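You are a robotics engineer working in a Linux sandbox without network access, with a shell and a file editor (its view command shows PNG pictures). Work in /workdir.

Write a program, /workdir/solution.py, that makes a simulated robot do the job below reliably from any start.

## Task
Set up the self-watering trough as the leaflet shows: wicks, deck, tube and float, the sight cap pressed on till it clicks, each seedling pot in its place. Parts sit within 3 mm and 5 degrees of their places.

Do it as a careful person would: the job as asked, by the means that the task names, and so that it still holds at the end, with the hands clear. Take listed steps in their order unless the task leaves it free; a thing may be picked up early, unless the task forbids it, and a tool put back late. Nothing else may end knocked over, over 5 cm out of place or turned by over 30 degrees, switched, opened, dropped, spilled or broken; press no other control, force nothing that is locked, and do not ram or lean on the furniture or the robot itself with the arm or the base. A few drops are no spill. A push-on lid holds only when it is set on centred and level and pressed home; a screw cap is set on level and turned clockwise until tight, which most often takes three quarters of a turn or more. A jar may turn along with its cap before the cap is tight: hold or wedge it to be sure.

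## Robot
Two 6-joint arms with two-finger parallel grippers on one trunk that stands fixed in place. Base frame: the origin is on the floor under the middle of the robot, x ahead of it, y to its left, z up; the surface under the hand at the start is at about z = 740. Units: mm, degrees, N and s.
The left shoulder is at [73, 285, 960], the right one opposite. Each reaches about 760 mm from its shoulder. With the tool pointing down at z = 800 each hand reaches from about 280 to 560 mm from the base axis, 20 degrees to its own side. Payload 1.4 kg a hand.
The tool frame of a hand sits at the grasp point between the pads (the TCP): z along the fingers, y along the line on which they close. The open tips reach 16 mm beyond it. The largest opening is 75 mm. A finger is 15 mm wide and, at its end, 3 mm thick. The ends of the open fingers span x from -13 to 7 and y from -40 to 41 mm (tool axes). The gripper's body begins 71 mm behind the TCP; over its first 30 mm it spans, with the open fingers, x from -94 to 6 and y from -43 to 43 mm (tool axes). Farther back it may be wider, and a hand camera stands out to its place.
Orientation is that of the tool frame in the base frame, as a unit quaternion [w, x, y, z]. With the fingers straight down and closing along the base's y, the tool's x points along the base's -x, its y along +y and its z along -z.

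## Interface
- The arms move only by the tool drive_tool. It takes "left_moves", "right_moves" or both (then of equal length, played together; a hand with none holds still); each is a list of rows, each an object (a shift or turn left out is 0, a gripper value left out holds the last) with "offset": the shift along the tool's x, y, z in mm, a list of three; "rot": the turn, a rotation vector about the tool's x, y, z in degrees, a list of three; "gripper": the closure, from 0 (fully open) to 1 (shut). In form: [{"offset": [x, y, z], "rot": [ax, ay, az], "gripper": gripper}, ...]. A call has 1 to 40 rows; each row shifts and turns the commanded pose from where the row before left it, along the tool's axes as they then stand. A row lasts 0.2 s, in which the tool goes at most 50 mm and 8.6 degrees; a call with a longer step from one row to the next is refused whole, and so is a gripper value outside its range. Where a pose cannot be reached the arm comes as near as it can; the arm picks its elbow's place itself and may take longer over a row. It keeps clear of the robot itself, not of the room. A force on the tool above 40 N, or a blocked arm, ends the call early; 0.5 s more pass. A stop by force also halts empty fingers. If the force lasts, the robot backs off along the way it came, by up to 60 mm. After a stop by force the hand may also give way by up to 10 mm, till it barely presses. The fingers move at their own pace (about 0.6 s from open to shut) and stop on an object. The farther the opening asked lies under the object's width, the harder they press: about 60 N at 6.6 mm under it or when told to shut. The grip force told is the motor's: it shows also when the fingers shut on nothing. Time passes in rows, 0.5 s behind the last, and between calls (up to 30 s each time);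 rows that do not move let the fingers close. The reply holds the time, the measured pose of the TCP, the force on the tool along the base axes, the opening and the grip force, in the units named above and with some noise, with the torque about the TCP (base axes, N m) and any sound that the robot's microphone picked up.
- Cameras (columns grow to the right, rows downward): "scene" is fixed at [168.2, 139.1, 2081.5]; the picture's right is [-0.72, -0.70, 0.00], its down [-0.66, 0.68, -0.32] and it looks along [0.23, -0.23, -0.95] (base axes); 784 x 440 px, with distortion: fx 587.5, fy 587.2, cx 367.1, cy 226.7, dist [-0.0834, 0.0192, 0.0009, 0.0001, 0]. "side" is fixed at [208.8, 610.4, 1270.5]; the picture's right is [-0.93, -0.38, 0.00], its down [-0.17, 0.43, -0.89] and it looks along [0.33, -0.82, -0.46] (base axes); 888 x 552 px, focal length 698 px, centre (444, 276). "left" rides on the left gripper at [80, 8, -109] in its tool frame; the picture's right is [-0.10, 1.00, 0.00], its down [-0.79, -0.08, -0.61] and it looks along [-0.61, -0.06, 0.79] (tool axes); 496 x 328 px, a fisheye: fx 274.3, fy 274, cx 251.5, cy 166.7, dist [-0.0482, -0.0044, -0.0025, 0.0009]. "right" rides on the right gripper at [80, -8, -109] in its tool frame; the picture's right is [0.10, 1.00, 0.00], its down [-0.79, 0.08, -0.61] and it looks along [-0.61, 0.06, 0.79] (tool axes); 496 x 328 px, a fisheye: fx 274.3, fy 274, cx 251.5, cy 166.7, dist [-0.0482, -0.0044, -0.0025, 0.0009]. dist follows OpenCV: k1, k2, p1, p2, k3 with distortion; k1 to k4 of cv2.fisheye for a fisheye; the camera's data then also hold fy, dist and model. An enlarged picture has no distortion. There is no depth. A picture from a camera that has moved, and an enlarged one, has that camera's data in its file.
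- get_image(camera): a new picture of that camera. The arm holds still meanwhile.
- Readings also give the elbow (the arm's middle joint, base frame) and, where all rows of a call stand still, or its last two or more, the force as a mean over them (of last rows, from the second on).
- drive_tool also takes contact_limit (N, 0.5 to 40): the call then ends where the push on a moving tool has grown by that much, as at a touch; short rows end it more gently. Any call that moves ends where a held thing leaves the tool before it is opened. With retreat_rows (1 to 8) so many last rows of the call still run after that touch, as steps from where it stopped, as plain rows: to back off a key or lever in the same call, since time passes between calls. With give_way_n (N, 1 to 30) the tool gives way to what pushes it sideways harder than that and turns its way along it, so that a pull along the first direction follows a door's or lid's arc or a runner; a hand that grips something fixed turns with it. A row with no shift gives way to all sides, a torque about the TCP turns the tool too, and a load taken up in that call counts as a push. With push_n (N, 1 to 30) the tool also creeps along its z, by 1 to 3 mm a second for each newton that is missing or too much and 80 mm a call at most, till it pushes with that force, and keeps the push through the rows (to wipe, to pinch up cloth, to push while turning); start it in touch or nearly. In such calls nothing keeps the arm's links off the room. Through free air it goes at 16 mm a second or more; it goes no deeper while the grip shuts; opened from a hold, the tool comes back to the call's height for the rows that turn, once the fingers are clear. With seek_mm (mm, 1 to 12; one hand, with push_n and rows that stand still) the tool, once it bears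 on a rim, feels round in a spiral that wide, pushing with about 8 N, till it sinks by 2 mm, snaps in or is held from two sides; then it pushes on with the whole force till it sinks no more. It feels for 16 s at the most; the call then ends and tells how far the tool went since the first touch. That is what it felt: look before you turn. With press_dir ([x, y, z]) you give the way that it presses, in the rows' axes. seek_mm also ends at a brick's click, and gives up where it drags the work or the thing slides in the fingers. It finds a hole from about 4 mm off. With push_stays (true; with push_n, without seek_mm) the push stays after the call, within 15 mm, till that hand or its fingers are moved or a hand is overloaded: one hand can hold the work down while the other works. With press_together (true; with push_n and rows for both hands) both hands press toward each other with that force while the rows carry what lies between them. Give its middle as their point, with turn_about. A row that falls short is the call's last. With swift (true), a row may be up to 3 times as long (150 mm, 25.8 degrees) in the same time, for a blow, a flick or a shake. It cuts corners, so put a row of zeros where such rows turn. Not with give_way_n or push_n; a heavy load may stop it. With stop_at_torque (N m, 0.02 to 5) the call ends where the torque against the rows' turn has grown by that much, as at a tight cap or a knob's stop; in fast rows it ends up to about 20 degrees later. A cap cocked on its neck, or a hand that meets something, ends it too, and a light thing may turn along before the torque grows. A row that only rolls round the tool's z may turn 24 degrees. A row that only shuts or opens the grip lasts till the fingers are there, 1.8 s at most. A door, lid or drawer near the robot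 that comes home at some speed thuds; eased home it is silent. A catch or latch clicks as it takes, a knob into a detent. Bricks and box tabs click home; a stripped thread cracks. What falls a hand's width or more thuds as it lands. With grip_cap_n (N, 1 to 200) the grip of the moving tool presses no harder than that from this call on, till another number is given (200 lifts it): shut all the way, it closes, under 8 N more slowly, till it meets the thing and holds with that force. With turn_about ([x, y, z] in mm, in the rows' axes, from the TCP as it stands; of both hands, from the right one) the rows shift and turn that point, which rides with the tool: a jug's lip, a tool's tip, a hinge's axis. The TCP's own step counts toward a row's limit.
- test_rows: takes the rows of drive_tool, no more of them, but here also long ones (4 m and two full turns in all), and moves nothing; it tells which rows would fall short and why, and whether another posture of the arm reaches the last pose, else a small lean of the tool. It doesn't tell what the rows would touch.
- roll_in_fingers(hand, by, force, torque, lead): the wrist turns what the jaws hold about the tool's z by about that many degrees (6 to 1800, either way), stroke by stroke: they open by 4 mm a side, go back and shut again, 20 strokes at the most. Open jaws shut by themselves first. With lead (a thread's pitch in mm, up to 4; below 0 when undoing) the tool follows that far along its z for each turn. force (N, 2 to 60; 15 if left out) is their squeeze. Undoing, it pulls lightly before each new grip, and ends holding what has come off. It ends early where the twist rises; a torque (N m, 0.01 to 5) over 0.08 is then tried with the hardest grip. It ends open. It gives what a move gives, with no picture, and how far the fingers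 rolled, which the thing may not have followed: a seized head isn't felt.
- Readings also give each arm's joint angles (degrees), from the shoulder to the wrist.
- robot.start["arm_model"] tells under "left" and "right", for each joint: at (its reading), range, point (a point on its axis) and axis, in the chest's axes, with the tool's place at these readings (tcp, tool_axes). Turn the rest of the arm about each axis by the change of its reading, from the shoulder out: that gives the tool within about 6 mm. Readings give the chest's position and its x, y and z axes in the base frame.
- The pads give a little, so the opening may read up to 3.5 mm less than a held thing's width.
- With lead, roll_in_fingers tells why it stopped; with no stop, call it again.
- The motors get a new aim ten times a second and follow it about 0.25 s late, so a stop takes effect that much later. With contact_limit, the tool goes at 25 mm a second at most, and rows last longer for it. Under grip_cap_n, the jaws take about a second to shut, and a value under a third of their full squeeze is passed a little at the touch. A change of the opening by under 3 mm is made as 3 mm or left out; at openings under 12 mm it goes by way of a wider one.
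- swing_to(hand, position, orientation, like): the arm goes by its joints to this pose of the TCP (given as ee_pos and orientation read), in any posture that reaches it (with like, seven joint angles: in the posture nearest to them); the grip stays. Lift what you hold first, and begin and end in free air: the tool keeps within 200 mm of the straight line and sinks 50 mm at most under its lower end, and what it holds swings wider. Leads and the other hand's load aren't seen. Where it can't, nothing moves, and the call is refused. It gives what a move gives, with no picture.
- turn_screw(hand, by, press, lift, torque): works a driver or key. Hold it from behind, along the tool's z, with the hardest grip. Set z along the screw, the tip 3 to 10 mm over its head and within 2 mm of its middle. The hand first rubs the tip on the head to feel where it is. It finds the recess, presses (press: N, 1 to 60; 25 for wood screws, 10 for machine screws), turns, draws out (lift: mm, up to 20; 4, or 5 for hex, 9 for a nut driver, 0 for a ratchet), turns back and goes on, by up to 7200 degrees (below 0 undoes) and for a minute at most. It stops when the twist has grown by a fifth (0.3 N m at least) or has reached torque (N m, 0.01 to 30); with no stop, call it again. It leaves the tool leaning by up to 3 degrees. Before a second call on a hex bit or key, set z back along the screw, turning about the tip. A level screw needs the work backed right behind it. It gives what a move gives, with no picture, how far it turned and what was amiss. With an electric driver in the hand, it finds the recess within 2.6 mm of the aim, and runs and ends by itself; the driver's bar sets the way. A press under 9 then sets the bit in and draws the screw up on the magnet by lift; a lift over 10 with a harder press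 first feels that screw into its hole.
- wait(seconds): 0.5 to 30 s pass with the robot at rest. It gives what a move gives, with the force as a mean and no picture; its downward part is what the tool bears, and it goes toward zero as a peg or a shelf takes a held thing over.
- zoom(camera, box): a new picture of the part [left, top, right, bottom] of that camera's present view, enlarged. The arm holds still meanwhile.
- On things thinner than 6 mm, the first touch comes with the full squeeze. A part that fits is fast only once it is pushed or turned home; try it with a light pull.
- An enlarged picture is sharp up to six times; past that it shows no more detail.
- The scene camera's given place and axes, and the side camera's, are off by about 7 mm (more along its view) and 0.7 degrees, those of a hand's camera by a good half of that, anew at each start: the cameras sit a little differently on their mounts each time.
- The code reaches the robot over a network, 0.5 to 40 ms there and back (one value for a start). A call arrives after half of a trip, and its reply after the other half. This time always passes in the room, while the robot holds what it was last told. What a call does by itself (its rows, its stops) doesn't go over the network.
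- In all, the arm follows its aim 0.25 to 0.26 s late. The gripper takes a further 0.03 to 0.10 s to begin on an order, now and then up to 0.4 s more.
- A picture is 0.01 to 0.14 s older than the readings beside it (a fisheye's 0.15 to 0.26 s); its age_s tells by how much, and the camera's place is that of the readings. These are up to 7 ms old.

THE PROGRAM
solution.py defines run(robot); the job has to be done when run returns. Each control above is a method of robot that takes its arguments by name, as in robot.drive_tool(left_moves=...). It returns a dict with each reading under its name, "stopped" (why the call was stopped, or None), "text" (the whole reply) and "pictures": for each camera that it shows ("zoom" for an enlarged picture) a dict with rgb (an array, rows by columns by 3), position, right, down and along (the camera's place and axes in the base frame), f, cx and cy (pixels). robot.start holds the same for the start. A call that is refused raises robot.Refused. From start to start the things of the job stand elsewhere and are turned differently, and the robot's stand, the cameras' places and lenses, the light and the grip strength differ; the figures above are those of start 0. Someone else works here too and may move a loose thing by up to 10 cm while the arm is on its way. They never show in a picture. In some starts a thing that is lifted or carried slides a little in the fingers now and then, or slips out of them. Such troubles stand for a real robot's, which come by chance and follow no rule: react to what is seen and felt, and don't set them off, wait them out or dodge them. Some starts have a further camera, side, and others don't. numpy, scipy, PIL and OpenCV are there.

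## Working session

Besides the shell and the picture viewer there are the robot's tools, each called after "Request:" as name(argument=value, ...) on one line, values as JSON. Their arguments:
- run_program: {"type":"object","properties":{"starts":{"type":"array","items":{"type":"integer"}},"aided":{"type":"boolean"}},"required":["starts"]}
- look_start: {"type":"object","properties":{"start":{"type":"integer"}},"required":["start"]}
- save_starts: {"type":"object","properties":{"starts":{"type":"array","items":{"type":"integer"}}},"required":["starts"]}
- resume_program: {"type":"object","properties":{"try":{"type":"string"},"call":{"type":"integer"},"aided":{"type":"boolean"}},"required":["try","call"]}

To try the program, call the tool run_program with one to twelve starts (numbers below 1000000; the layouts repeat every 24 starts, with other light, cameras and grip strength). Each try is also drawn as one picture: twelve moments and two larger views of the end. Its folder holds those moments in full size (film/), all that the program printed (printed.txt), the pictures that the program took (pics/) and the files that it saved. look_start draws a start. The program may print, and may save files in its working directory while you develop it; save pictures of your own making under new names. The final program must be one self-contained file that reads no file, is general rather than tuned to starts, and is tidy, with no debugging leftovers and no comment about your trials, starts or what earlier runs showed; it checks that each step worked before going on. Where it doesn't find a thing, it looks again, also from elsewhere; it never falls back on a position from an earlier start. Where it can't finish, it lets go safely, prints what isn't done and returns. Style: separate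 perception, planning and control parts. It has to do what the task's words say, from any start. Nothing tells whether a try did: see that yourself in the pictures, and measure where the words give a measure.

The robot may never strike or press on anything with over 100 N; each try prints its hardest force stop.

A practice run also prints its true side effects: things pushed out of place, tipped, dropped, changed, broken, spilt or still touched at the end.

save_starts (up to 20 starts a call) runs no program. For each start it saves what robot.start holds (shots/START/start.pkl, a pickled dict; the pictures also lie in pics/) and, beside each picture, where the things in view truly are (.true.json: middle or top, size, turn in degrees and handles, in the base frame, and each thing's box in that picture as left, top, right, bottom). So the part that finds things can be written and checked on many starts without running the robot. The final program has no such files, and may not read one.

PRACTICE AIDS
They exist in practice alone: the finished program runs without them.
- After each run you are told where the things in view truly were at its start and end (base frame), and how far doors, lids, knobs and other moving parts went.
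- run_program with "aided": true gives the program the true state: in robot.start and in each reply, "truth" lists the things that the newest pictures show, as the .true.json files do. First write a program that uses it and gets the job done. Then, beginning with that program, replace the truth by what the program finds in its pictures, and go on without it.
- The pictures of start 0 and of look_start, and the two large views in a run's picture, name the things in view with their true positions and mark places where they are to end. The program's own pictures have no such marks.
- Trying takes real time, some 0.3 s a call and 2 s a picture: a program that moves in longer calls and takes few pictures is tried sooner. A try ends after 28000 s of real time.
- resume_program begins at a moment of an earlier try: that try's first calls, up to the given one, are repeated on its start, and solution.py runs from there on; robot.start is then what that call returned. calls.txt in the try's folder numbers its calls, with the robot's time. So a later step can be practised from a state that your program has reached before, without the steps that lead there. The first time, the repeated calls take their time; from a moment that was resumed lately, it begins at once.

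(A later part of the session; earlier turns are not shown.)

View /workdir/v/a.png

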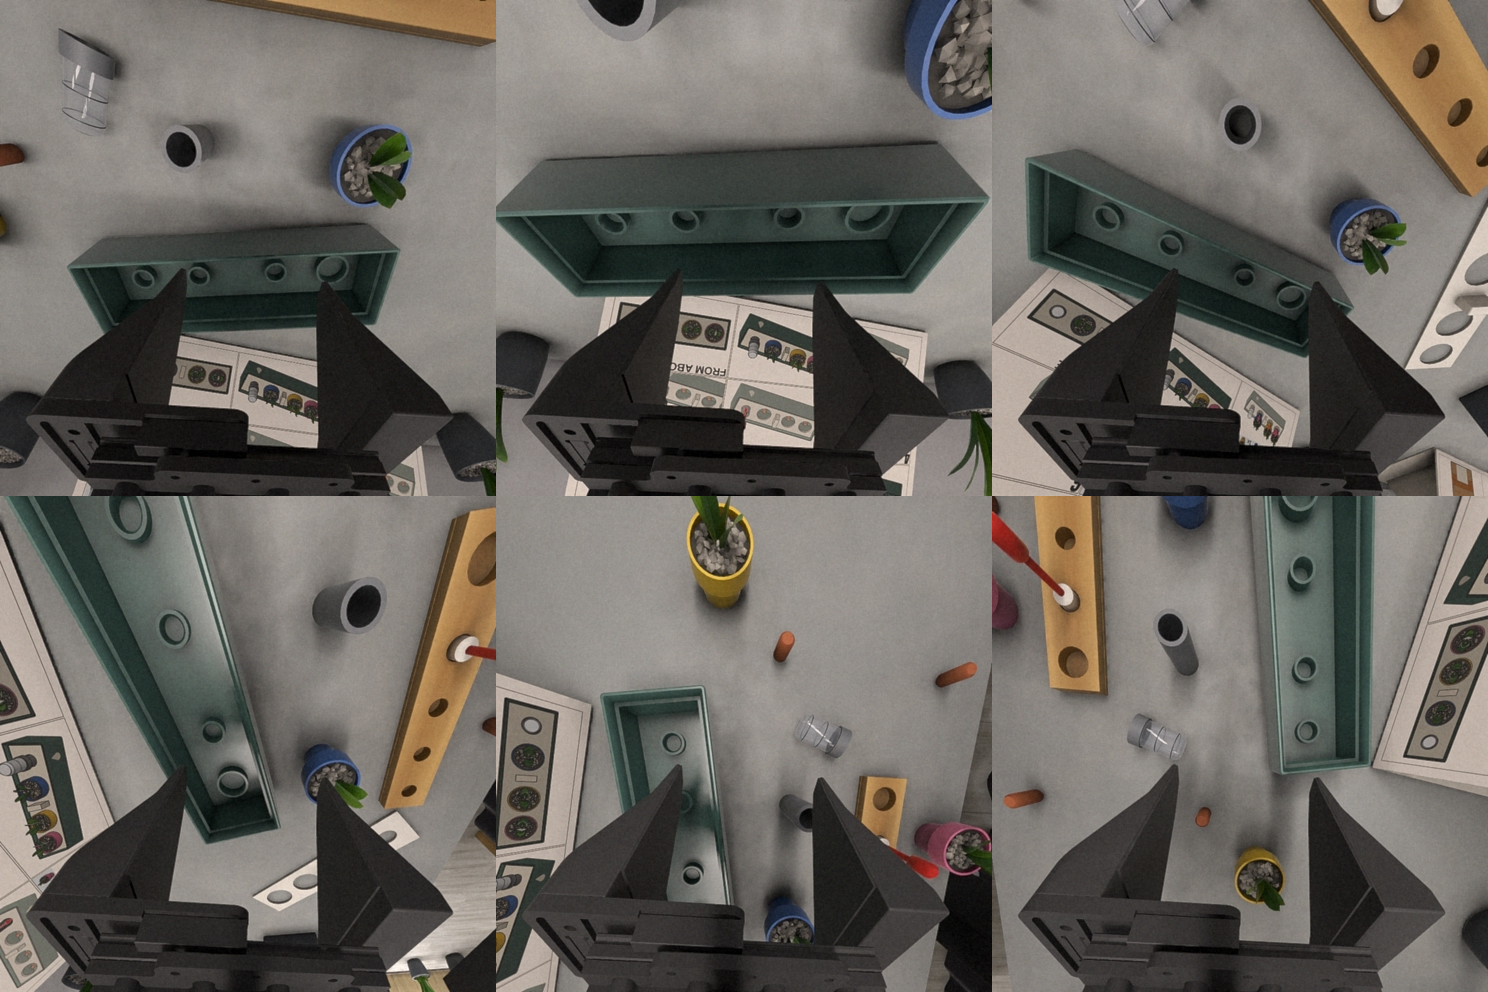

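```bash
mkdir -p /workdir/src; cd /workdir; cat > src/a_geometry.py <<'E'
"""Sets up the self-watering trough: wicks, deck, tube, float, sight cap and seedling pots.

Units are mm, N and s; angles are in degrees where they are named, in radians inside twists.
The file has five parts: geometry and part models, perception, planning, control, and the job.
"""
import itertools

import cv2
import numpy as np
from scipy.spatial import ConvexHull
from scipy.spatial.transform import Rotation

# ======================================================================================
# Geometry
# ======================================================================================

UP = np.array([0.0, 0.0, 1.0])
DEG = np.pi / 180


def unit(v):
    v = np.asarray(v, float)
    return v / np.maximum(np.linalg.norm(v, axis=-1, keepdims=True), 1e-12)


def rot(v):
    """Rotation matrix of a rotation vector (radians)."""
    return cv2.Rodrigues(np.asarray(v, float))[0]


def rotvec(R):
    return Rotation.from_matrix(R).as_rotvec()


def frame(R=None, t=(0, 0, 0)):
    T = np.eye(4)
    T[:3, 3] = t
    if R is not None:
        T[:3, :3] = R
    return T


def inv(T):
    return frame(T[:3, :3].T, -T[:3, :3].T @ T[:3, 3])


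def apply(T, X):
    return np.asarray(X, float) @ T[:3, :3].T + T[:3, 3]


def shifted(T, d):
    """The pose T moved by d along the axes that it is given in."""
    return frame(T[:3, :3], T[:3, 3] + d)


def twisted(T, d):
    """The pose T shifted by d[:3] and turned by d[3:], both along its own axes."""
    return T @ frame(rot(d[3:]), d[:3])


def twist_between(A, B):
    D = inv(A) @ B
    return np.r_[D[:3, 3], rotvec(D[:3, :3])]


def blend(A, B, s):
    return twisted(A, s * twist_between(A, B))


def flat_pose(x, y, z, yaw=0.0):
    return frame(rot(UP * yaw * DEG), (x, y, z))


def heading(v):
    return np.arctan2(v[1], v[0]) / DEG


def direction(angle):
    return np.array([np.cos(angle * DEG), np.sin(angle * DEG), 0.0])


def wrap(angle):
    return (angle + 180) % 360 - 180


def angle_between(a, b):
    return np.arccos(np.clip(unit(a) @ unit(b), -1, 1)) / DEG


def turn_onto(a, b):
    """The smallest rotation that takes direction a to direction b."""
    return rot(unit(np.cross(a, b)) * angle_between(a, b) * DEG)


def tool_rotation(azimuth, tilt):
    """Fingers down and closing level; the hand's camera faces `azimuth`, the tips lean that way by `tilt`."""
    return rot(UP * azimuth * DEG) @ rot([0, -tilt * DEG, 0]) @ np.diag([-1.0, 1.0, -1.0])


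def hull(points):
    """Planes (outward normal, offset) of the convex hull of the points."""
    return np.unique(np.round(ConvexHull(points).equations, 5), axis=0)


def box(xs, ys, zs):
    return hull(list(itertools.product(xs, ys, zs)))


def ring_points(r, z, x=0.0, n=20):
    a = np.arange(n) * 2 * np.pi / n
    return np.c_[x + r * np.cos(a), r * np.sin(a), np.full(n, z)]


def drum(r0, z0, r1, z1, x=0.0):
    return hull(np.vstack([ring_points(r0, z0, x), ring_points(r1, z1, x)]))


def ray_span(planes, start, step, grow):
    """Where the rays start + s * step enter and leave a convex solid that is grown by `grow`."""
    gap = grow - (start @ planes[:, :3].T + planes[:, 3])
    rate = step @ planes[:, :3].T
    rate = np.where(np.abs(rate) < 1e-9, 1e-9, rate)
    s = gap / rate
    return np.where(rate < 0, s, -np.inf).max(1), np.where(rate > 0, s, np.inf).min(1)


class Shape:
    """A rigid thing: convex solids with holes, and the edges by which it is seen.

    An edge's cue is a weighting of log red, green and blue that is higher on the edge's
    `inside`; a cue of zeros stands for a change of any kind.
    """

    def __init__(self):
        self.solids = []
        self.cones = []
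        self.edges = np.zeros((0, 12))
        self.centre, self.radius = np.zeros(3), 0.0

    def solid(self, planes, *holes):
        self.solids.append((planes, holes))
        return self

    def bound(self, centre, radius):
        self.centre, self.radius = np.array(centre, float), radius
        return self

    def _add(self, points, tangents, inside, cue):
        parts = [np.broadcast_to(np.asarray(a, float), points.shape) for a in (points, tangents, inside, cue)]
        self.edges = np.vstack([self.edges, np.hstack(parts)])

    def line(self, a, b, inside, cue, step=6.0):
        a, b = np.array(a, float), np.array(b, float)
        n = max(2, int(np.linalg.norm(b - a) / step))
        self._add(a + np.outer((np.arange(n) + 0.5) / n, b - a), unit(b - a), inside, cue)

    def rectangle(self, hx, hy, z, inside, cue, step=6.0, x=0.0):
        """A level rectangle; `inside` is given as (outward, upward)."""
        for s in (1, -1):
            self.line((x - hx, s * hy, z), (x + hx, s * hy, z), (0, s * inside[0], inside[1]), cue, step)
            self.line((x + s * hx, -hy, z), (x + s * hx, hy, z), (s * inside[0], 0, inside[1]), cue, step / 2)

    def circle(self, r, z, inside, cue, x=0.0, n=24):
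        """A level circle; `inside` is given as (outward, upward)."""
        out = ring_points(1.0, 0.0, n=n)
        self._add(out * r + (x, 0, z), np.cross(UP, out), out * inside[0] + UP * inside[1], cue)

    def cone(self, r0, z0, r1, z1, cue, n=8):
        """A turned surface, seen by its two outlines."""
        self.cones.append((r0, z0, r1, z1, np.array(cue, float), n))

    def edges_from(self, eye):
        """Edge samples as rows (point, tangent, inside, cue) for a camera at `eye`."""
        rows = [self.edges]
        for r0, z0, r1, z1, cue, n in self.cones:
            slope = (r1 - r0) / (z1 - z0)
            c = (r0 + slope * (eye[2] - z0)) / max(np.hypot(eye[0], eye[1]), 1e-6)
            if abs(c) >= 0.98:
                continue
            s = (np.arange(n)[:, None] + 0.5) / n
            for side in (1, -1):
                out = direction(heading(eye) + side * np.arccos(c) / DEG)
                points = out * (r0 + s * (r1 - r0)) + UP * (z0 + s * (z1 - z0))
                rows.append(np.hstack([points, np.tile(np.r_[unit(out * slope + UP), -out, cue], (n, 1))]))
        return np.vstack(rows)

    def hides(self, points, eye, grow):
        """Which of the points the shape hides from the eye (both in the shape's frame)."""
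        step = eye - points
        s = np.clip(((self.centre - points) * step).sum(1) / (step * step).sum(1), 0, 1)
        near = np.linalg.norm(points + s[:, None] * step - self.centre, axis=1) < self.radius + max(grow, 0)
        hidden = np.zeros(len(points), bool)
        for planes, holes in self.solids:
            k = np.flatnonzero(near & ~hidden)
            if not len(k):
                break
            a, b = ray_span(planes, points[k], step[k], grow)
            a, b = np.maximum(a, 0), np.minimum(b, 1)
            hit = a < b
            for hole in holes:
                c, d = ray_span(hole, points[k], step[k], -grow)
                hit &= (c > a) | (d < b)
            hidden[k] = hit
        return hidden

    def distance(self, points):
        """A lower bound of each point's distance from the shape; below 0 inside it."""
        best = np.full(len(points), np.inf)
        for planes, holes in self.solids:
            d = (points @ planes[:, :3].T + planes[:, 3]).max(1)
            for hole in holes:
                d = np.maximum(d, -(points @ hole[:, :3].T + hole[:, 3]).max(1))
            best = np.minimum(best, d)
        return best


E
cat > src/c_edges.py <<'E'
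# ======================================================================================
# Perception: fitting a shape's edges to a picture
# ======================================================================================

class View:
    """An enlarged (pinhole) picture and the pose of its camera as the robot tells it."""

    def __init__(self, picture):
        self.rgb = np.asarray(picture["rgb"])
        self.f, self.centre = picture["f"], np.array([picture["cx"], picture["cy"]]) - 0.5
        self.told = camera_pose(picture)
        self.size = np.array(self.rgb.shape[1::-1])
        self.log = np.log(self.rgb.astype(np.float32) + 20)
        self._slopes = {}

    def project(self, X):
        return self.centre + self.f * X[..., :2] / np.maximum(X[..., 2:], 1.0)

    def rays(self, pixels):
        pixels = np.asarray(pixels, float)
        return np.concatenate([(pixels - self.centre) / self.f, np.ones(pixels.shape[:-1] + (1,))], -1)

    def holds(self, pixels, border=3):
        return ((pixels >= border) & (pixels <= self.size - 1 - border)).all(-1)

    def slopes(self, blur):
        """Gradients of the log colours, scaled so that a step gives its height."""
        if blur not in self._slopes:
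            soft = cv2.GaussianBlur(self.log, (0, 0), blur)
            gain = np.sqrt(2 * np.pi * (blur ** 2 + 0.8)) / 8
            self._slopes[blur] = [cv2.Sobel(soft, -1, dx, 1 - dx, scale=gain) for dx in (1, 0)]
        return self._slopes[blur]

    def response(self, pixels, normals, cues, blur):
        """The strength of the expected edge at the pixels; the last axes run over the edge samples."""
        at = np.ascontiguousarray(pixels, np.float32).reshape(-1, len(normals), 2)
        gx, gy = (cv2.remap(g, at, None, cv2.INTER_LINEAR) for g in self.slopes(blur))
        n, cues = normals.astype(np.float32), cues.astype(np.float32)
        across = gx * n[:, :1] + gy * n[:, 1:]
        along = gy * n[:, :1] - gx * n[:, 1:]
        signed = np.einsum("mnc,nc->mn", across, cues) - 0.6 * np.abs(np.einsum("mnc,nc->mn", along, cues))
        free = ~cues.any(1)
        if free.any():
            power = [np.sqrt(np.einsum("mnc,mnc->mn", g[:, free], g[:, free]) / 3) for g in (across, along)]
            signed[:, free] = power[0] - 0.8 * power[1]
        return signed


def camera_pose(picture):
    axes = np.array([picture[k] for k in ("right", "down", "along")], float).T
    return frame(Rotation.from_matrix(axes).as_matrix(), picture["position"])


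class Samples:
    """The visible edge samples of a shape at the pose T (in the camera's frame)."""

    def __init__(self, view, shape, T, screens):
        eye = inv(T)[:3, 3]
        rows = shape.edges_from(eye)
        X = apply(T, rows[:, :3])
        keep = (X[:, 2] > 20) & view.holds(view.project(X))
        keep[keep] = ~shape.hides(rows[keep, :3], eye, -0.25)
        for other, pose, grow in screens:
            back = inv(pose)
            keep[keep] = ~other.hides(apply(back, X[keep]), back[:3, 3], grow)
        rows, X = rows[keep], X[keep]
        pixels = view.project(X)
        tangent = view.project(X + 0.1 * rows[:, 3:6] @ T[:3, :3].T) - pixels
        normals = unit(tangent[:, ::-1] * (1, -1))
        inside = ((view.project(X + 0.1 * unit(rows[:, 6:9]) @ T[:3, :3].T) - pixels) * normals).sum(1)
        scale = 0.1 * view.f / X[:, 2]
        clear = (np.abs(inside) > 0.12 * scale) & (np.linalg.norm(tangent, axis=1) > 0.1 * scale)
        self.points, self.cues, self.pixels = rows[clear, :3], rows[clear, 9:], pixels[clear]
        self.normals = (normals * np.sign(inside)[:, None])[clear]
        X = X[clear]
        self.scale = view.f / X[:, 2]
        moves = [np.broadcast_to(a, X.shape) for a in T[:3, :3].T]
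        moves += [np.cross(a, X - T[:3, 3]) for a in T[:3, :3].T]
        moves = np.stack(moves, -1)
        self.jacobian = (moves[:, :2] - (X[:, :2] / X[:, 2:])[:, :, None] * moves[:, 2:]) * self.scale[:, None, None]

    def __len__(self):
        return len(self.points)


class Fit:
    """A shape's pose in a picture: the twist from `pose` that the edges ask for is inv(info) @ pull."""

    def __init__(self, pose, info, pull, found, count, score):
        self.pose, self.info, self.pull = pose, info, pull
        self.found, self.count, self.score = found, count, score


def saturate(response):
    return response / (np.abs(response) + 0.15)


def search_poses(view, shape, T, root, screens, rng):
    """Annealed random search round T; `root` is the square root of the twist's covariance."""
    samples = Samples(view, shape, T, screens)
    if len(samples) < 8:
        return []
    some = rng.permutation(len(samples))[:140]
    points, normals, cues = samples.points[some], samples.normals[some], samples.cues[some]
    spread = np.sqrt(np.mean(np.sum((samples.jacobian[some] @ root) ** 2, axis=(1, 2))))
    if spread < 1.5:
        return [T]
    extent = np.linalg.norm(samples.pixels.std(0))
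    _, gains, axes = np.linalg.svd((samples.jacobian[some] @ root).reshape(-1, 6), full_matrices=False)
    gains = gains / np.sqrt(len(some))
    blurs = [b for b in (12, 8, 5, 3, 2) if b <= max(2, min(spread / 1.5, extent / 4))]
    z = rng.standard_normal((int(np.clip(60 * (spread / blurs[0]) ** 2, 1000, 6000)), 6)) * 1.3
    z[0] = 0
    for blur in blurs[:1] + blurs + [2]:
        d = z @ root.T
        local = points @ Rotation.from_rotvec(d[:, 3:]).as_matrix().transpose(0, 2, 1) + d[:, None, :3]
        score = saturate(view.response(view.project(apply(T, local)), normals, cues, blur)).mean(1)
        order = np.argsort(0.004 * (z ** 2).sum(1) - score)
        best = z[order[:40]]
        jitter = np.minimum(0.5, 0.7 * blur / np.maximum(gains, 1e-6))
        z = np.vstack([best, np.repeat(best, 20, 0) + (rng.standard_normal((800, 6)) * jitter) @ axes])
    chosen = []
    for candidate in best:
        if all(np.linalg.norm(gains * (axes @ (candidate - c))) > 2.0 for c in chosen):
            chosen.append(candidate)
    return [twisted(T, root @ c) for c in chosen[:3]]


def edge_offsets(view, samples, reach):
    """For each sample the offset (px) along its normal to the likeliest edge, and that edge's strength."""
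    steps = np.arange(-reach, reach + 0.25, 0.5)
    at = samples.pixels + steps[:, None, None] * samples.normals
    tangents = samples.normals[:, ::-1] * (1, -1)
    profile = sum(view.response(at + s * tangents, samples.normals, samples.cues, 0.8) for s in (-1.5, 0, 1.5)) / 3
    peak = np.zeros(profile.shape, bool)
    peak[1:-1] = (profile[1:-1] >= profile[:-2]) & (profile[1:-1] > profile[2:])
    worth = np.where(peak, profile, 0) * np.exp(-1.5 * (steps / reach) ** 2)[:, None]
    k, n = np.clip(worth.argmax(0), 1, len(steps) - 2), np.arange(len(samples))
    before, top, after = profile[k - 1, n], profile[k, n], profile[k + 1, n]
    fraction = np.clip((after - before) / np.maximum(2 * (2 * top - before - after), 1e-6), -0.5, 0.5)
    return steps[k] + 0.5 * fraction, np.where(peak[k, n], np.maximum(top, 0), 0)


def refine_pose(view, shape, T, prior, prior_info, screens):
    """Robust least squares on the edges, from the pose T on."""
    for reach in (6, 4, 3, 3):
        samples = Samples(view, shape, T, screens)
        if len(samples) < 8:
            return None
        offsets, strength = edge_offsets(view, samples, reach)
        A = np.einsum("ni,nik->nk", samples.normals, samples.jacobian)
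        noise = np.hypot(0.35, 0.12 * samples.scale)
        trust = np.clip((strength - 0.03) / 0.08, 0, 1)
        back, d = twist_between(T, prior), np.zeros(6)
        for width in (reach / 1.5, reach / 2.5, reach / 3.5, reach / 3.5):
            weight = trust / noise ** 2 / (1 + ((offsets - A @ d) / np.maximum(width, 1.5 * noise)) ** 2) ** 2
            weight *= min(1.0, 40 / len(samples))
            info = A.T @ (A * weight[:, None])
            d = np.linalg.solve(info + prior_info, A.T @ (weight * offsets) + prior_info @ back)
        T, left = twisted(T, d), offsets - A @ d
    close = np.exp(-0.5 * (left / (2 * noise)) ** 2)
    found = float(np.mean((np.abs(left) < 2.5 * noise) & (trust > 0.4)))
    back = twist_between(T, prior)
    score = float(np.mean(close * saturate(strength))) - 0.002 * back @ prior_info @ back
    return Fit(T, info, A.T @ (weight * left), found, len(samples), score)


def fit_shape(view, shape, T, covariance, screens=()):
    """The best fit of a shape that is expected at T (camera frame) with this covariance of its twist."""
    covariance = covariance + np.diag([1e-4] * 3 + [1e-8] * 3)
    root, prior_info = np.linalg.cholesky(covariance), np.linalg.inv(covariance)
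    starts = search_poses(view, shape, T, root, screens, np.random.default_rng(0))
    fits = [refine_pose(view, shape, start, T, prior_info, screens) for start in starts]
    return max((f for f in fits if f), key=lambda f: f.score, default=None)


E
cat > src/b_parts.py <<'E'
# ======================================================================================
# Models of the parts and of the hand
# ======================================================================================

ANY = np.zeros(3)
LIGHT = np.ones(3) / 3
RED = np.array([1.0, -0.7, -0.3])
GREEN = np.array([-2.0, 1.3, 0.7])
POT_CUES = {"pink": np.array([1.0, -1.3, 0.3]), "yellow": np.array([0.4, 0.4, -0.8]), "blue": np.array([-0.9, 0.0, 0.9])}

WICK_SEATS = (-98.0, -40.0, 40.0)        # along the trough, whose +x end takes the tube
TUBE_SEAT = 98.0
POT_SEATS = {"pink": -98.0, "yellow": -40.0, "blue": 40.0}      # as the leaflet shows them
FLOOR, SOCKET_TOP, LEDGE, RIM = 4.0, 14.0, 50.0, 62.0
DECK_THICKNESS = 4.0


def trough_shape():
    s = Shape().bound((0, 0, 31), 145)
    s.solid(box((-135, 135), (-40, 40), (0, LEDGE)), box((-127, 127), (-32, 32), (FLOOR, 70)))
    s.solid(box((-135, 135), (-40, 40), (LEDGE, RIM)),
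            hull([(i * x, j * y, z) for i in (1, -1) for j in (1, -1) for x, y, z in ((129, 34, 46), (134.5, 39.5, 66))]))
    s.rectangle(134.8, 39.8, RIM - 0.2, (-1, -1), ANY)
    s.rectangle(135, 40, 0, (-1, 1), ANY, step=12)
    s.rectangle(127, 32, LEDGE, (1, 0), LIGHT, step=9)
    s.rectangle(127, 32, FLOOR, (-1, 0), LIGHT, step=9)
    for i, j in itertools.product((1, -1), repeat=2):
        s.line((135 * i, 40 * j, 4), (135 * i, 40 * j, 60), (-i, -j, 0), ANY)
    for x, inner in [(x, 8.5) for x in WICK_SEATS] + [(TUBE_SEAT, 13.5)]:
        s.solid(drum(inner + 3, FLOOR, inner + 3, SOCKET_TOP, x), drum(inner, 0, inner, 20, x))
        s.circle(inner, SOCKET_TOP, (1, 0), LIGHT, x, 16)
        s.circle(inner + 3, SOCKET_TOP, (-1, 0), LIGHT, x, 16)
    return s


def finger_points(gap, side):
    """Corners of one finger's two convex pieces in the tool frame."""
    tip = [(x, y, z) for x, z, t in ((6, 16, 3), (-5, 16, 3), (7, 0, 8), (-21, 0, 8), (8, -40, 32), (-60, -36, 24))
           for y in (0, t)]
    base = [(x, y, z) for x in (9, -94) for y in (0, 36) for z in (-39, -56)]
    return [(np.array(piece, float) + (0, gap / 2, 0)) * (1, side, 1) for piece in (tip, base)]


def hand_shape(gap):
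    s = Shape().bound((-40, 0, -60), 150)
    for side in (1, -1):
        for piece in finger_points(gap, side):
            s.solid(hull(piece))
    return s.solid(box((-94, 8), (-46, 46), (-101, -50)))


E
cat > dev/lib.py <<'E'
import glob,os,sys,pickle,json
_src=''.join(open(f).read() for f in sorted(glob.glob('/workdir/src/*.py')))
open('/tmp/whole.py','w').write(_src)
exec(compile(_src,'/tmp/whole.py','exec'))
np.set_printoptions(precision=2,suppress=True,linewidth=200)
def draw(view,items,scale=1,screens=(),gain=1.0):
    im=np.clip(view.rgb[:,:,::-1]*float(gain),0,255).astype(np.uint8)
    im=cv2.resize(im,None,fx=scale,fy=scale,interpolation=cv2.INTER_CUBIC)
    for shape,T,col in items:
        s=Samples(view,shape,T,screens)
        for p in s.pixels: cv2.circle(im,tuple(np.round(((p+0.5)*scale-0.5)*16).astype(int)),12,col,-1,cv2.LINE_AA,4)
    return im
def grid(ims,n,out='/workdir/v/a.png'):
    h=max(i.shape[0] for i in ims); w=max(i.shape[1] for i in ims)
    ims=[cv2.copyMakeBorder(i,0,h-i.shape[0],0,w-i.shape[1],0) for i in ims]
    while len(ims)%n: ims.append(np.zeros((h,w,3),np.uint8))
    cv2.imwrite(out,np.vstack([np.hstack(ims[i:i+n]) for i in range(0,len(ims),n)]))
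def q2R(q): return Rotation.from_quat([q[1],q[2],q[3],q[0]]).as_matrix()
def adj(T):
    R,t=T[:3,:3],T[:3,3]; K=np.array([[0,-t[2],t[1]],[t[2],0,-t[0]],[-t[1],t[0],0]])
    return np.block([[R,K@R],[np.zeros((3,3)),R]])
E
cat > dev/t3.py <<'E'
import sys,time; sys.path.insert(0,'dev')
from lib import *
L=pickle.load(open('runs/007_start0/log.pkl','rb'))
hs=[l for l in L if l[0]=='hzoom']
tr=trough_shape(); W=flat_pose(565,-209,740,99)
ims=[];out=[]
for i,l in enumerate(hs):
    v=View(l[3]); r=l[4]
    tool=frame(q2R(r['right_orientation']),r['right_ee_pos'])
    mount=inv(tool)@v.told
    T=inv(v.told)@W
    G=adj(inv(W)@tool)
    C=G@np.diag(np.r_[[6.]*3,[3*DEG]*3]**2)@G.T
    scr=[(hand_shape(75),inv(mount),5)]
    t0=time.time(); f=fit_shape(v,tr,T,C,scr); dt=time.time()-t0
    cam=W@inv(f.pose); tt=cam@inv(mount)
    print(i,np.array(r['right_joint angles'])[[0,1,3,4,5,6]],'dp',tt[:3,3]-tool[:3,3],'dr',rotvec(tt[:3,:3]@tool[:3,:3].T)/DEG,f'{f.found:.2f} {f.count} {f.score:.2f} {dt:.1f}s')
    ims.append(draw(v,[(tr,f.pose,(0,0,255))],1,scr)); out.append((l,cam))
pickle.dump(out,open('/tmp/cams.pkl','wb'))
grid([ims[i] for i in (0,4,6,8,12,19)],3)
E
python3 dev/t3.py
```

```text
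Traceback (most recent call last):
  File "/workdir/dev/t3.py", line 9, in <module>
    tool=frame(q2R(r['right_orientation']),r['right_ee_pos'])
                   ~^^^^^^^^^^^^^^^^^^^^^
KeyError: 'right_orientation'
```

View /workdir/v/a.png

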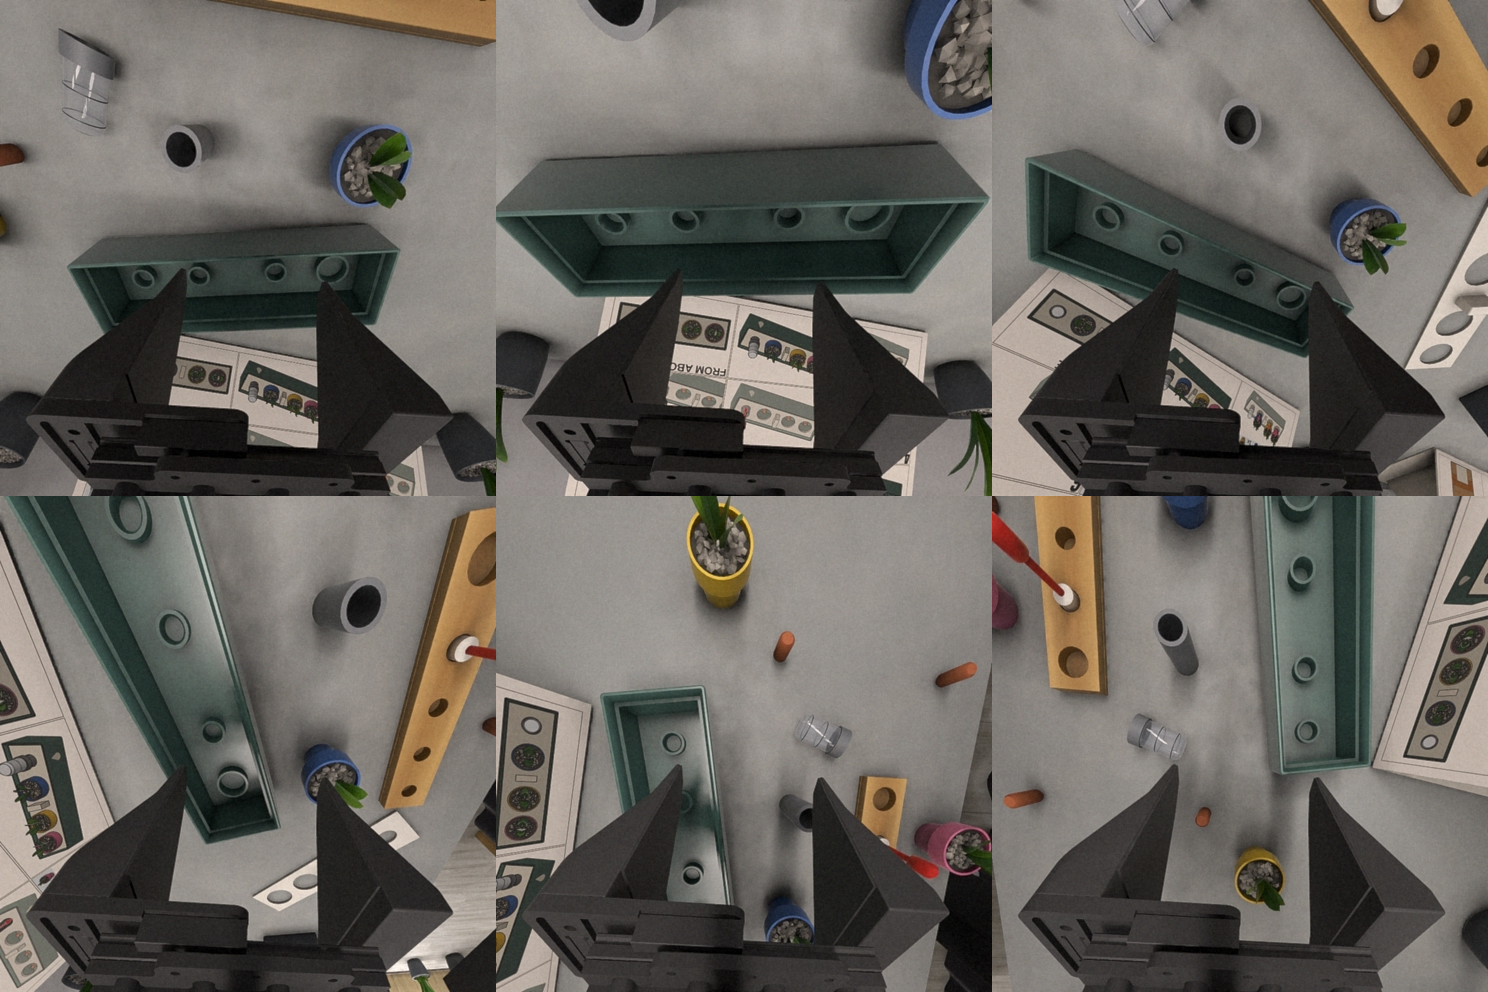

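```bash
cd /workdir; python3 - <<'E'
import re
s=open('dev/t3.py').read()
s=s.replace("""    tool=frame(q2R(r['right_orientation']),r['right_ee_pos'])
    mount=inv(tool)@v.told
""","""    tool=v.told@inv(mount)
""").replace("ims=[];out=[]","ims=[];out=[]\nst=pickle.load(open('shots/0/start.pkl','rb')); mount=inv(frame(q2R(st['right_orientation']),st['right_ee_pos']))@camera_pose(st['pictures']['right']); print(mount, hs[0][4].keys())").replace("np.array(r['right_joint angles'])","l[5]")
open('dev/t3.py','w').write(s)
E
python3 dev/t3.py
```

```text
[[   0.1    -0.79   -0.61   78.96]
 [   1.      0.08    0.06   -7.78]
 [   0.     -0.61    0.79 -109.1 ]
 [   0.      0.      0.      1.  ]] dict_keys(['stopped', 'text', '1.25 times; it has an f, cx and cy of its own', 'truth'])
0 [14.8 29.7 85.5 65.1 90.2 14.6] dp [-3.17  4.49  6.02] dr [-1.99  0.96  0.4 ] 0.66 32 0.45 0.1s
1 [11.5 63.6 28.9 85.7 90.  11.6] dp [-3.33  1.59 -1.95] dr [-2.41  3.54 -0.57] 0.58 300 0.36 0.1s
2 [ 4.8 58.5 45.3 76.5 90.2  5. ] dp [ 4.62 -2.31 -6.17] dr [1.35 2.23 0.61] 0.69 214 0.41 0.1s
3 [16.1 57.  47.2 66.8 92.5 15.8] dp [ 4.24 -6.04 -8.95] dr [1.08 1.53 1.03] 0.54 350 0.35 0.1s
4 [12.1 47.4 67.7 45.5 93.8 11.5] dp [ 1.79 -3.7  -5.48] dr [ 0.76 -0.52  1.12] 0.55 322 0.38 0.1s
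5 [12.3 39.4 79.5 31.7 96.  11. ] dp [ 2.5  -5.15 -4.19] dr [ 0.29 -0.64  0.88] 0.62 320 0.43 0.1s
6 [ 13.9  62.3  32.6  84.7  90.3 -15.8] dp [ 5.94  0.7  -7.6 ] dr [-0.37  2.01  0.05] 0.59 321 0.36 0.1s
7 [ 18.4  65.6  26.1  85.5  90.1 -29.1] dp [ 5.52 -2.74 -6.43] dr [2.07 1.63 0.73] 0.52 343 0.33 0.1s
8 [ 19.6  61.6  35.2  83.5  90.1 -58.1] dp [-0.83  0.6   3.77] dr [-2.01  1.79 -0.76] 0.52 339 0.36 0.1s
9 [ 19.5  61.4  41.1  77.2  90.  -68.2] dp [ 1.61  4.27 -8.72] dr [-0.01  2.17  0.41] 0.68 250 0.43 0.1s
10 [ 22.8  63.9  36.2  87.1 107.7 -64.2] dp [ 0.42 -1.36  3.09] dr [3.43 2.55 0.25] 0.53 311 0.36 0.1s
11 [ 18.   57.5  50.8  82.6 117.8 -67.4] dp [-0.74  1.57  5.27] dr [2.31 3.55 0.08] 0.62 165 0.43 0.1s
12 [ 21.5  62.5  41.8  87.3 117.6 -63.9] dp [-4.09  7.44  5.33] dr [-1.19  1.1  -0.04] 0.52 205 0.38 0.1s
13 [ 22.1  62.7  41.5  87.5 117.5 -63.2] dp [-4.29  2.47  9.81] dr [1.68 2.18 0.17] 0.55 217 0.38 0.1s
14 [  8.   48.8  56.9  72.1  80.  -80.1] dp [ 0.48 11.39 -4.76] dr [-1.84  1.65  0.18] 0.59 366 0.38 0.1s
15 [  4.5  44.2  65.   63.1  82.4 -43.8] dp [ 4.34  8.28 -6.62] dr [-0.29  1.79  0.28] 0.60 308 0.38 0.1s
16 [-3.7 49.7 55.3 73.5 89.1  7.5] dp [ 2.28  1.18 -4.12] dr [ 0.08  0.19 -0.14] 0.55 242 0.36 0.1s
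17 [-12.   48.9  58.   72.6  89.5  39.3] dp [-3.35  2.04  9.  ] dr [-0.86  2.85 -0.38] 0.59 200 0.38 0.1s
18 [-17.2  50.5  53.8  74.5  89.5  74.1] dp [-2.49 -5.08  0.76] dr [1.43 2.72 0.71] 0.57 158 0.39 0.1s
19 [-20.4  53.3  56.7  77.2  66.1  69.5] dp [-1.75  1.83  4.88] dr [-1.38  1.32 -0.13] 0.54 307 0.36 0.1s
20 [-13.5  46.8  62.5  67.1 103.7  77.6] dp [-4.61 -6.19 -5.09] dr [1.97 2.38 0.02] 0.76 98 0.45 0.1s
21 [ -7.3  37.3  77.1  50.6 103.7  43.1] dp [-3.59 -1.19  5.3 ] dr [-0.67  3.74 -1.29] 0.57 180 0.37 0.1s
22 [-4.  49.2 56.4 73.  89.7  8. ] dp [ 7.02 -3.31 -4.93] dr [0.44 2.64 0.15] 0.52 250 0.35 0.1s
23 [-2.9 33.5 79.6 66.2 89.7  8.8] dp [-6.22  4.64 -2.01] dr [-0.78 -0.96 -1.27] 0.63 135 0.43 0.1s
24 [-3.7 49.3 56.2 73.  89.7  8.1] dp [ 7.97 -1.51 -5.24] dr [0.57 2.55 0.58] 0.54 249 0.35 0.1s
```

```bash
cd /workdir; cut -c1-150 runs/007_start0/out.txt | tail -25 | sed 's/F \[.*gap//' 
```

```text
['stopped', 'text', '1.25 times; it has an f, cx and cy of its own', 'truth', 'pictures']
go           t=14.9 p [ 517.2 -198.3  884.9] err [-2.8  1.7  4.9] rot [ 0.46 -1.72 -0.11]  74.9 None []
go           t=16.3 p [ 509.9 -258.6  857.2] err [-10.1   1.4  -2.8] rot [-0.23  0.34 -0.23]  74.9 None []
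go           t=17.9 p [ 529.3 -159.9  857.5] err [-10.7   0.1  -2.5] rot [0.1  0.71 0.12]  74.9 None []
go           t=19.0 p [ 550.2 -197.8  847.7] err [-9.8  2.2 -2.3] rot [ 0.25  0.3  -0.07]  74.9 None []
go           t=20.2 p [ 561.2 -199.9  867.2] err [-8.8  0.1 -2.8] rot [ 0.31  0.09 -0.27]  74.9 None []
go           t=22.4 p [ 511.8 -201.4  881.2] err [-8.2 -1.4  1.2] rot [-0.24 -0.42 -0.34]  74.9 None []
go           t=23.7 p [ 522.6 -169.3  879.8] err [ -7.4 -19.3  -0.2] rot [  1.02  -2.46 -12.56]  74.9 None []
go           t=25.6 p [ 523.  -174.7  876.1] err [-17.  -24.7  -3.9] rot [ -0.16   0.16 -12.34]  74.9 None []
go           t=26.8 p [ 534.6 -175.4  851.7] err [-15.4 -25.4   1.7] rot [  0.19  -0.31 -12.27]  74.9 None []
go           t=28.1 p [ 520.2 -202.6  875.9] err [-19.8 -22.6  -4.1] rot [  0.96  -0.96 -11.71]  74.9 None []
go           t=29.6 p [ 512.9 -272.6  886.6] err [-37.1 -22.6  -3.4] rot [  0.26  -0.07 -11.9 ]  74.9 None []
go           t=30.5 p [ 516.6 -240.8  884.6] err [-23.4 -60.8   4.6] rot [  0.36  -1.12 -11.45]  74.9 None []
go           t=31.3 p [ 515.5 -235.7  884.4] err [  -4.5 -125.7    4.4] rot [  0.37  -1.28 -11.41]  74.9 None []
go           t=33.3 p [ 530.2 -247.5  880.3] err [  -9.8 -127.5    0.3] rot [  0.36  -0.56 -11.68]  74.9 None []
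go           t=35.2 p [ 515.5 -272.5  880.2] err [ -14.5 -122.5    0.2] rot [  0.72  -0.33 -11.23]  74.9 None []
go           t=37.8 p [ 495.6 -320.2  883.7] err [ -24.4 -120.2    3.7] rot [  0.92  -1.38 -11.14]  74.9 None []
go           t=39.8 p [ 495.5 -362.1  879.9] err [ -34.5 -122.1   -0.1] rot [  0.49  -0.67 -11.34]  74.9 None []
go           t=41.7 p [ 520.7 -397.2  884.9] err [ -39.3 -127.2    4.9] rot [  0.27  -1.28 -11.3 ]  74.9 None []
go           t=43.3 p [ 509.9 -355.5  884.5] err [ -30.1 -125.5    4.5] rot [ -0.13  -1.38 -11.71]  74.9 None []
go           t=45.2 p [ 516.9 -407.4  870.5] err [ -43.1 -127.4    0.5] rot [  0.83  -0.51 -11.31]  74.9 None []
go           t=47.2 p [ 515.1 -368.2  880.7] err [ -34.9 -128.2    0.7] rot [  0.3   -0.61 -12.08]  74.9 None []
go           t=49.4 p [ 493.6 -323.5  883.6] err [ -26.4 -123.5    3.6] rot [  0.34  -1.49 -12.06]  74.9 None []
go           t=50.7 p [ 433.9 -311.   898.4] err [ -26.1 -111.    -1.6] rot [  0.34  -0.8  -11.59]  74.9 None []
go           t=52.1 p [ 494.6 -321.3  883.4] err [ -25.4 -121.3    3.4] rot [  0.34  -1.49 -11.82]  74.9 None []
```

View /workdir/v/a.png

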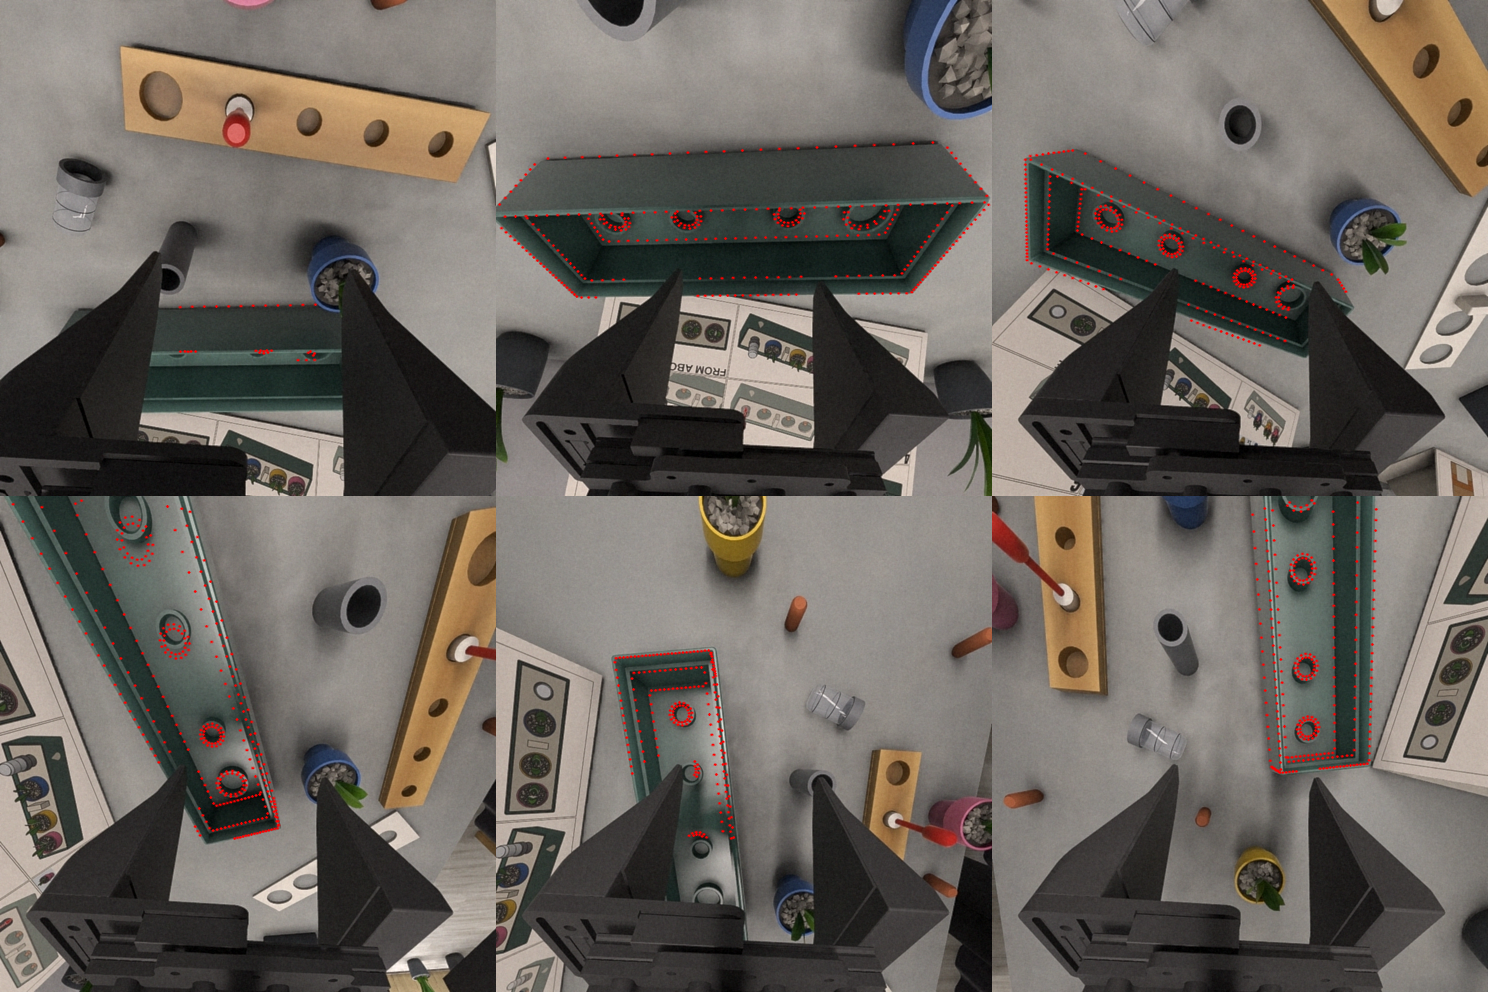

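```bash
cd /workdir; sed -i 's/FLOOR, SOCKET_TOP, LEDGE, RIM = 4.0, 14.0, 50.0, 62.0/FLOOR, SOCKET_TOP, LEDGE, RIM = 8.0, 18.0, 50.0, 62.0/' src/b_parts.py; python3 dev/t3.py | tail -25
```

```text
0 [14.8 29.7 85.5 65.1 90.2 14.6] dp [ 9.9   2.28 -4.35] dr [0.38 2.56 2.1 ] 0.72 29 0.50 0.1s
1 [11.5 63.6 28.9 85.7 90.  11.6] dp [-2.51 -2.79 -8.23] dr [0.23 2.16 0.73] 0.68 298 0.45 0.1s
2 [ 4.8 58.5 45.3 76.5 90.2  5. ] dp [ 2.54 -0.05 -4.05] dr [0.2  0.94 0.21] 0.73 219 0.47 0.1s
3 [16.1 57.  47.2 66.8 92.5 15.8] dp [ 1.78 -5.13 -6.99] dr [ 0.51 -0.27  0.63] 0.69 331 0.46 0.1s
4 [12.1 47.4 67.7 45.5 93.8 11.5] dp [ 2.17 -2.8  -5.9 ] dr [0.48 0.07 0.99] 0.68 339 0.47 0.1s
5 [12.3 39.4 79.5 31.7 96.  11. ] dp [ 2.91 -4.26 -4.73] dr [ 0.07 -0.41  0.76] 0.69 344 0.48 0.1s
6 [ 13.9  62.3  32.6  84.7  90.3 -15.8] dp [ 4.08 -1.29 -6.35] dr [0.75 0.86 0.39] 0.76 323 0.49 0.1s
7 [ 18.4  65.6  26.1  85.5  90.1 -29.1] dp [ 3.84 -1.03 -6.69] dr [1.26 0.31 0.55] 0.69 345 0.45 0.1s
8 [ 19.6  61.6  35.2  83.5  90.1 -58.1] dp [ 0.98  1.86 -6.98] dr [0.68 1.03 0.17] 0.67 318 0.45 0.1s
9 [ 19.5  61.4  41.1  77.2  90.  -68.2] dp [ 0.64  4.64 -7.56] dr [0.47 1.41 0.24] 0.81 251 0.49 0.1s
10 [ 22.8  63.9  36.2  87.1 107.7 -64.2] dp [-0.57  5.04  3.1 ] dr [1.01 2.18 0.21] 0.56 306 0.39 0.1s
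11 [ 18.   57.5  50.8  82.6 117.8 -67.4] dp [-1.87  2.78  4.13] dr [1.58 2.87 0.16] 0.63 164 0.43 0.1s
12 [ 21.5  62.5  41.8  87.3 117.6 -63.9] dp [-3.86  4.26  8.45] dr [0.62 1.3  0.08] 0.55 206 0.40 0.1s
13 [ 22.1  62.7  41.5  87.5 117.5 -63.2] dp [-4.96  5.01  8.57] dr [0.53 1.8  0.05] 0.53 212 0.39 0.1s
14 [  8.   48.8  56.9  72.1  80.  -80.1] dp [-1.17  7.65 -5.51] dr [0.46 0.44 0.59] 0.72 372 0.46 0.1s
15 [  4.5  44.2  65.   63.1  82.4 -43.8] dp [ 1.01  6.27 -3.4 ] dr [0.42 0.47 0.35] 0.64 314 0.44 0.1s
16 [-3.7 49.7 55.3 73.5 89.1  7.5] dp [ 3.62 -0.42 -3.94] dr [0.77 0.9  0.4 ] 0.77 257 0.49 0.1s
17 [-12.   48.9  58.   72.6  89.5  39.3] dp [-8.11  2.99 -1.21] dr [-0.95 -0.92 -1.18] 0.75 173 0.45 0.1s
18 [-17.2  50.5  53.8  74.5  89.5  74.1] dp [-2.97 -8.74 -6.47] dr [3.47 1.43 1.22] 0.66 159 0.42 0.1s
19 [-20.4  53.3  56.7  77.2  66.1  69.5] dp [-2.2  -0.11 -3.85] dr [0.62 0.01 0.32] 0.72 310 0.45 0.1s
20 [-13.5  46.8  62.5  67.1 103.7  77.6] dp [-6.01 -4.22 -1.21] dr [0.91 1.54 0.15] 0.84 99 0.47 0.1s
21 [ -7.3  37.3  77.1  50.6 103.7  43.1] dp [-0.61 -7.09 -4.29] dr [0.61 1.48 0.43] 0.69 178 0.44 0.1s
22 [-4.  49.2 56.4 73.  89.7  8. ] dp [ 4.05 -3.5  -5.1 ] dr [0.84 0.99 0.19] 0.70 251 0.48 0.1s
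23 [-2.9 33.5 79.6 66.2 89.7  8.8] dp [-0.58 -0.46 -2.63] dr [ 0.42  0.6  -0.35] 0.76 148 0.53 0.1s
24 [-3.7 49.3 56.2 73.  89.7  8.1] dp [ 4.27 -0.87 -4.36] dr [0.71 0.91 0.4 ] 0.74 256 0.48 0.1s
```

```bash
cd /workdir; cat > dev/t4.py <<'E'
import sys,time; sys.path.insert(0,'dev')
from lib import *
out=pickle.load(open('/tmp/cams.pkl','rb')); tr=trough_shape(); W=flat_pose(565,-209,740,99)
a=draw(View(out[4][0][3]),[(tr,inv(out[4][1])@W,(0,0,255))],3,gain=1.6)[400:920]
b=draw(View(out[14][0][3]),[(tr,inv(out[14][1])@W,(0,0,255))],3,gain=1.4)[:1100,:900]
grid([a],1); cv2.imwrite('v/b.png',b)
E
python3 dev/t4.py
```

```text
(no output)
```

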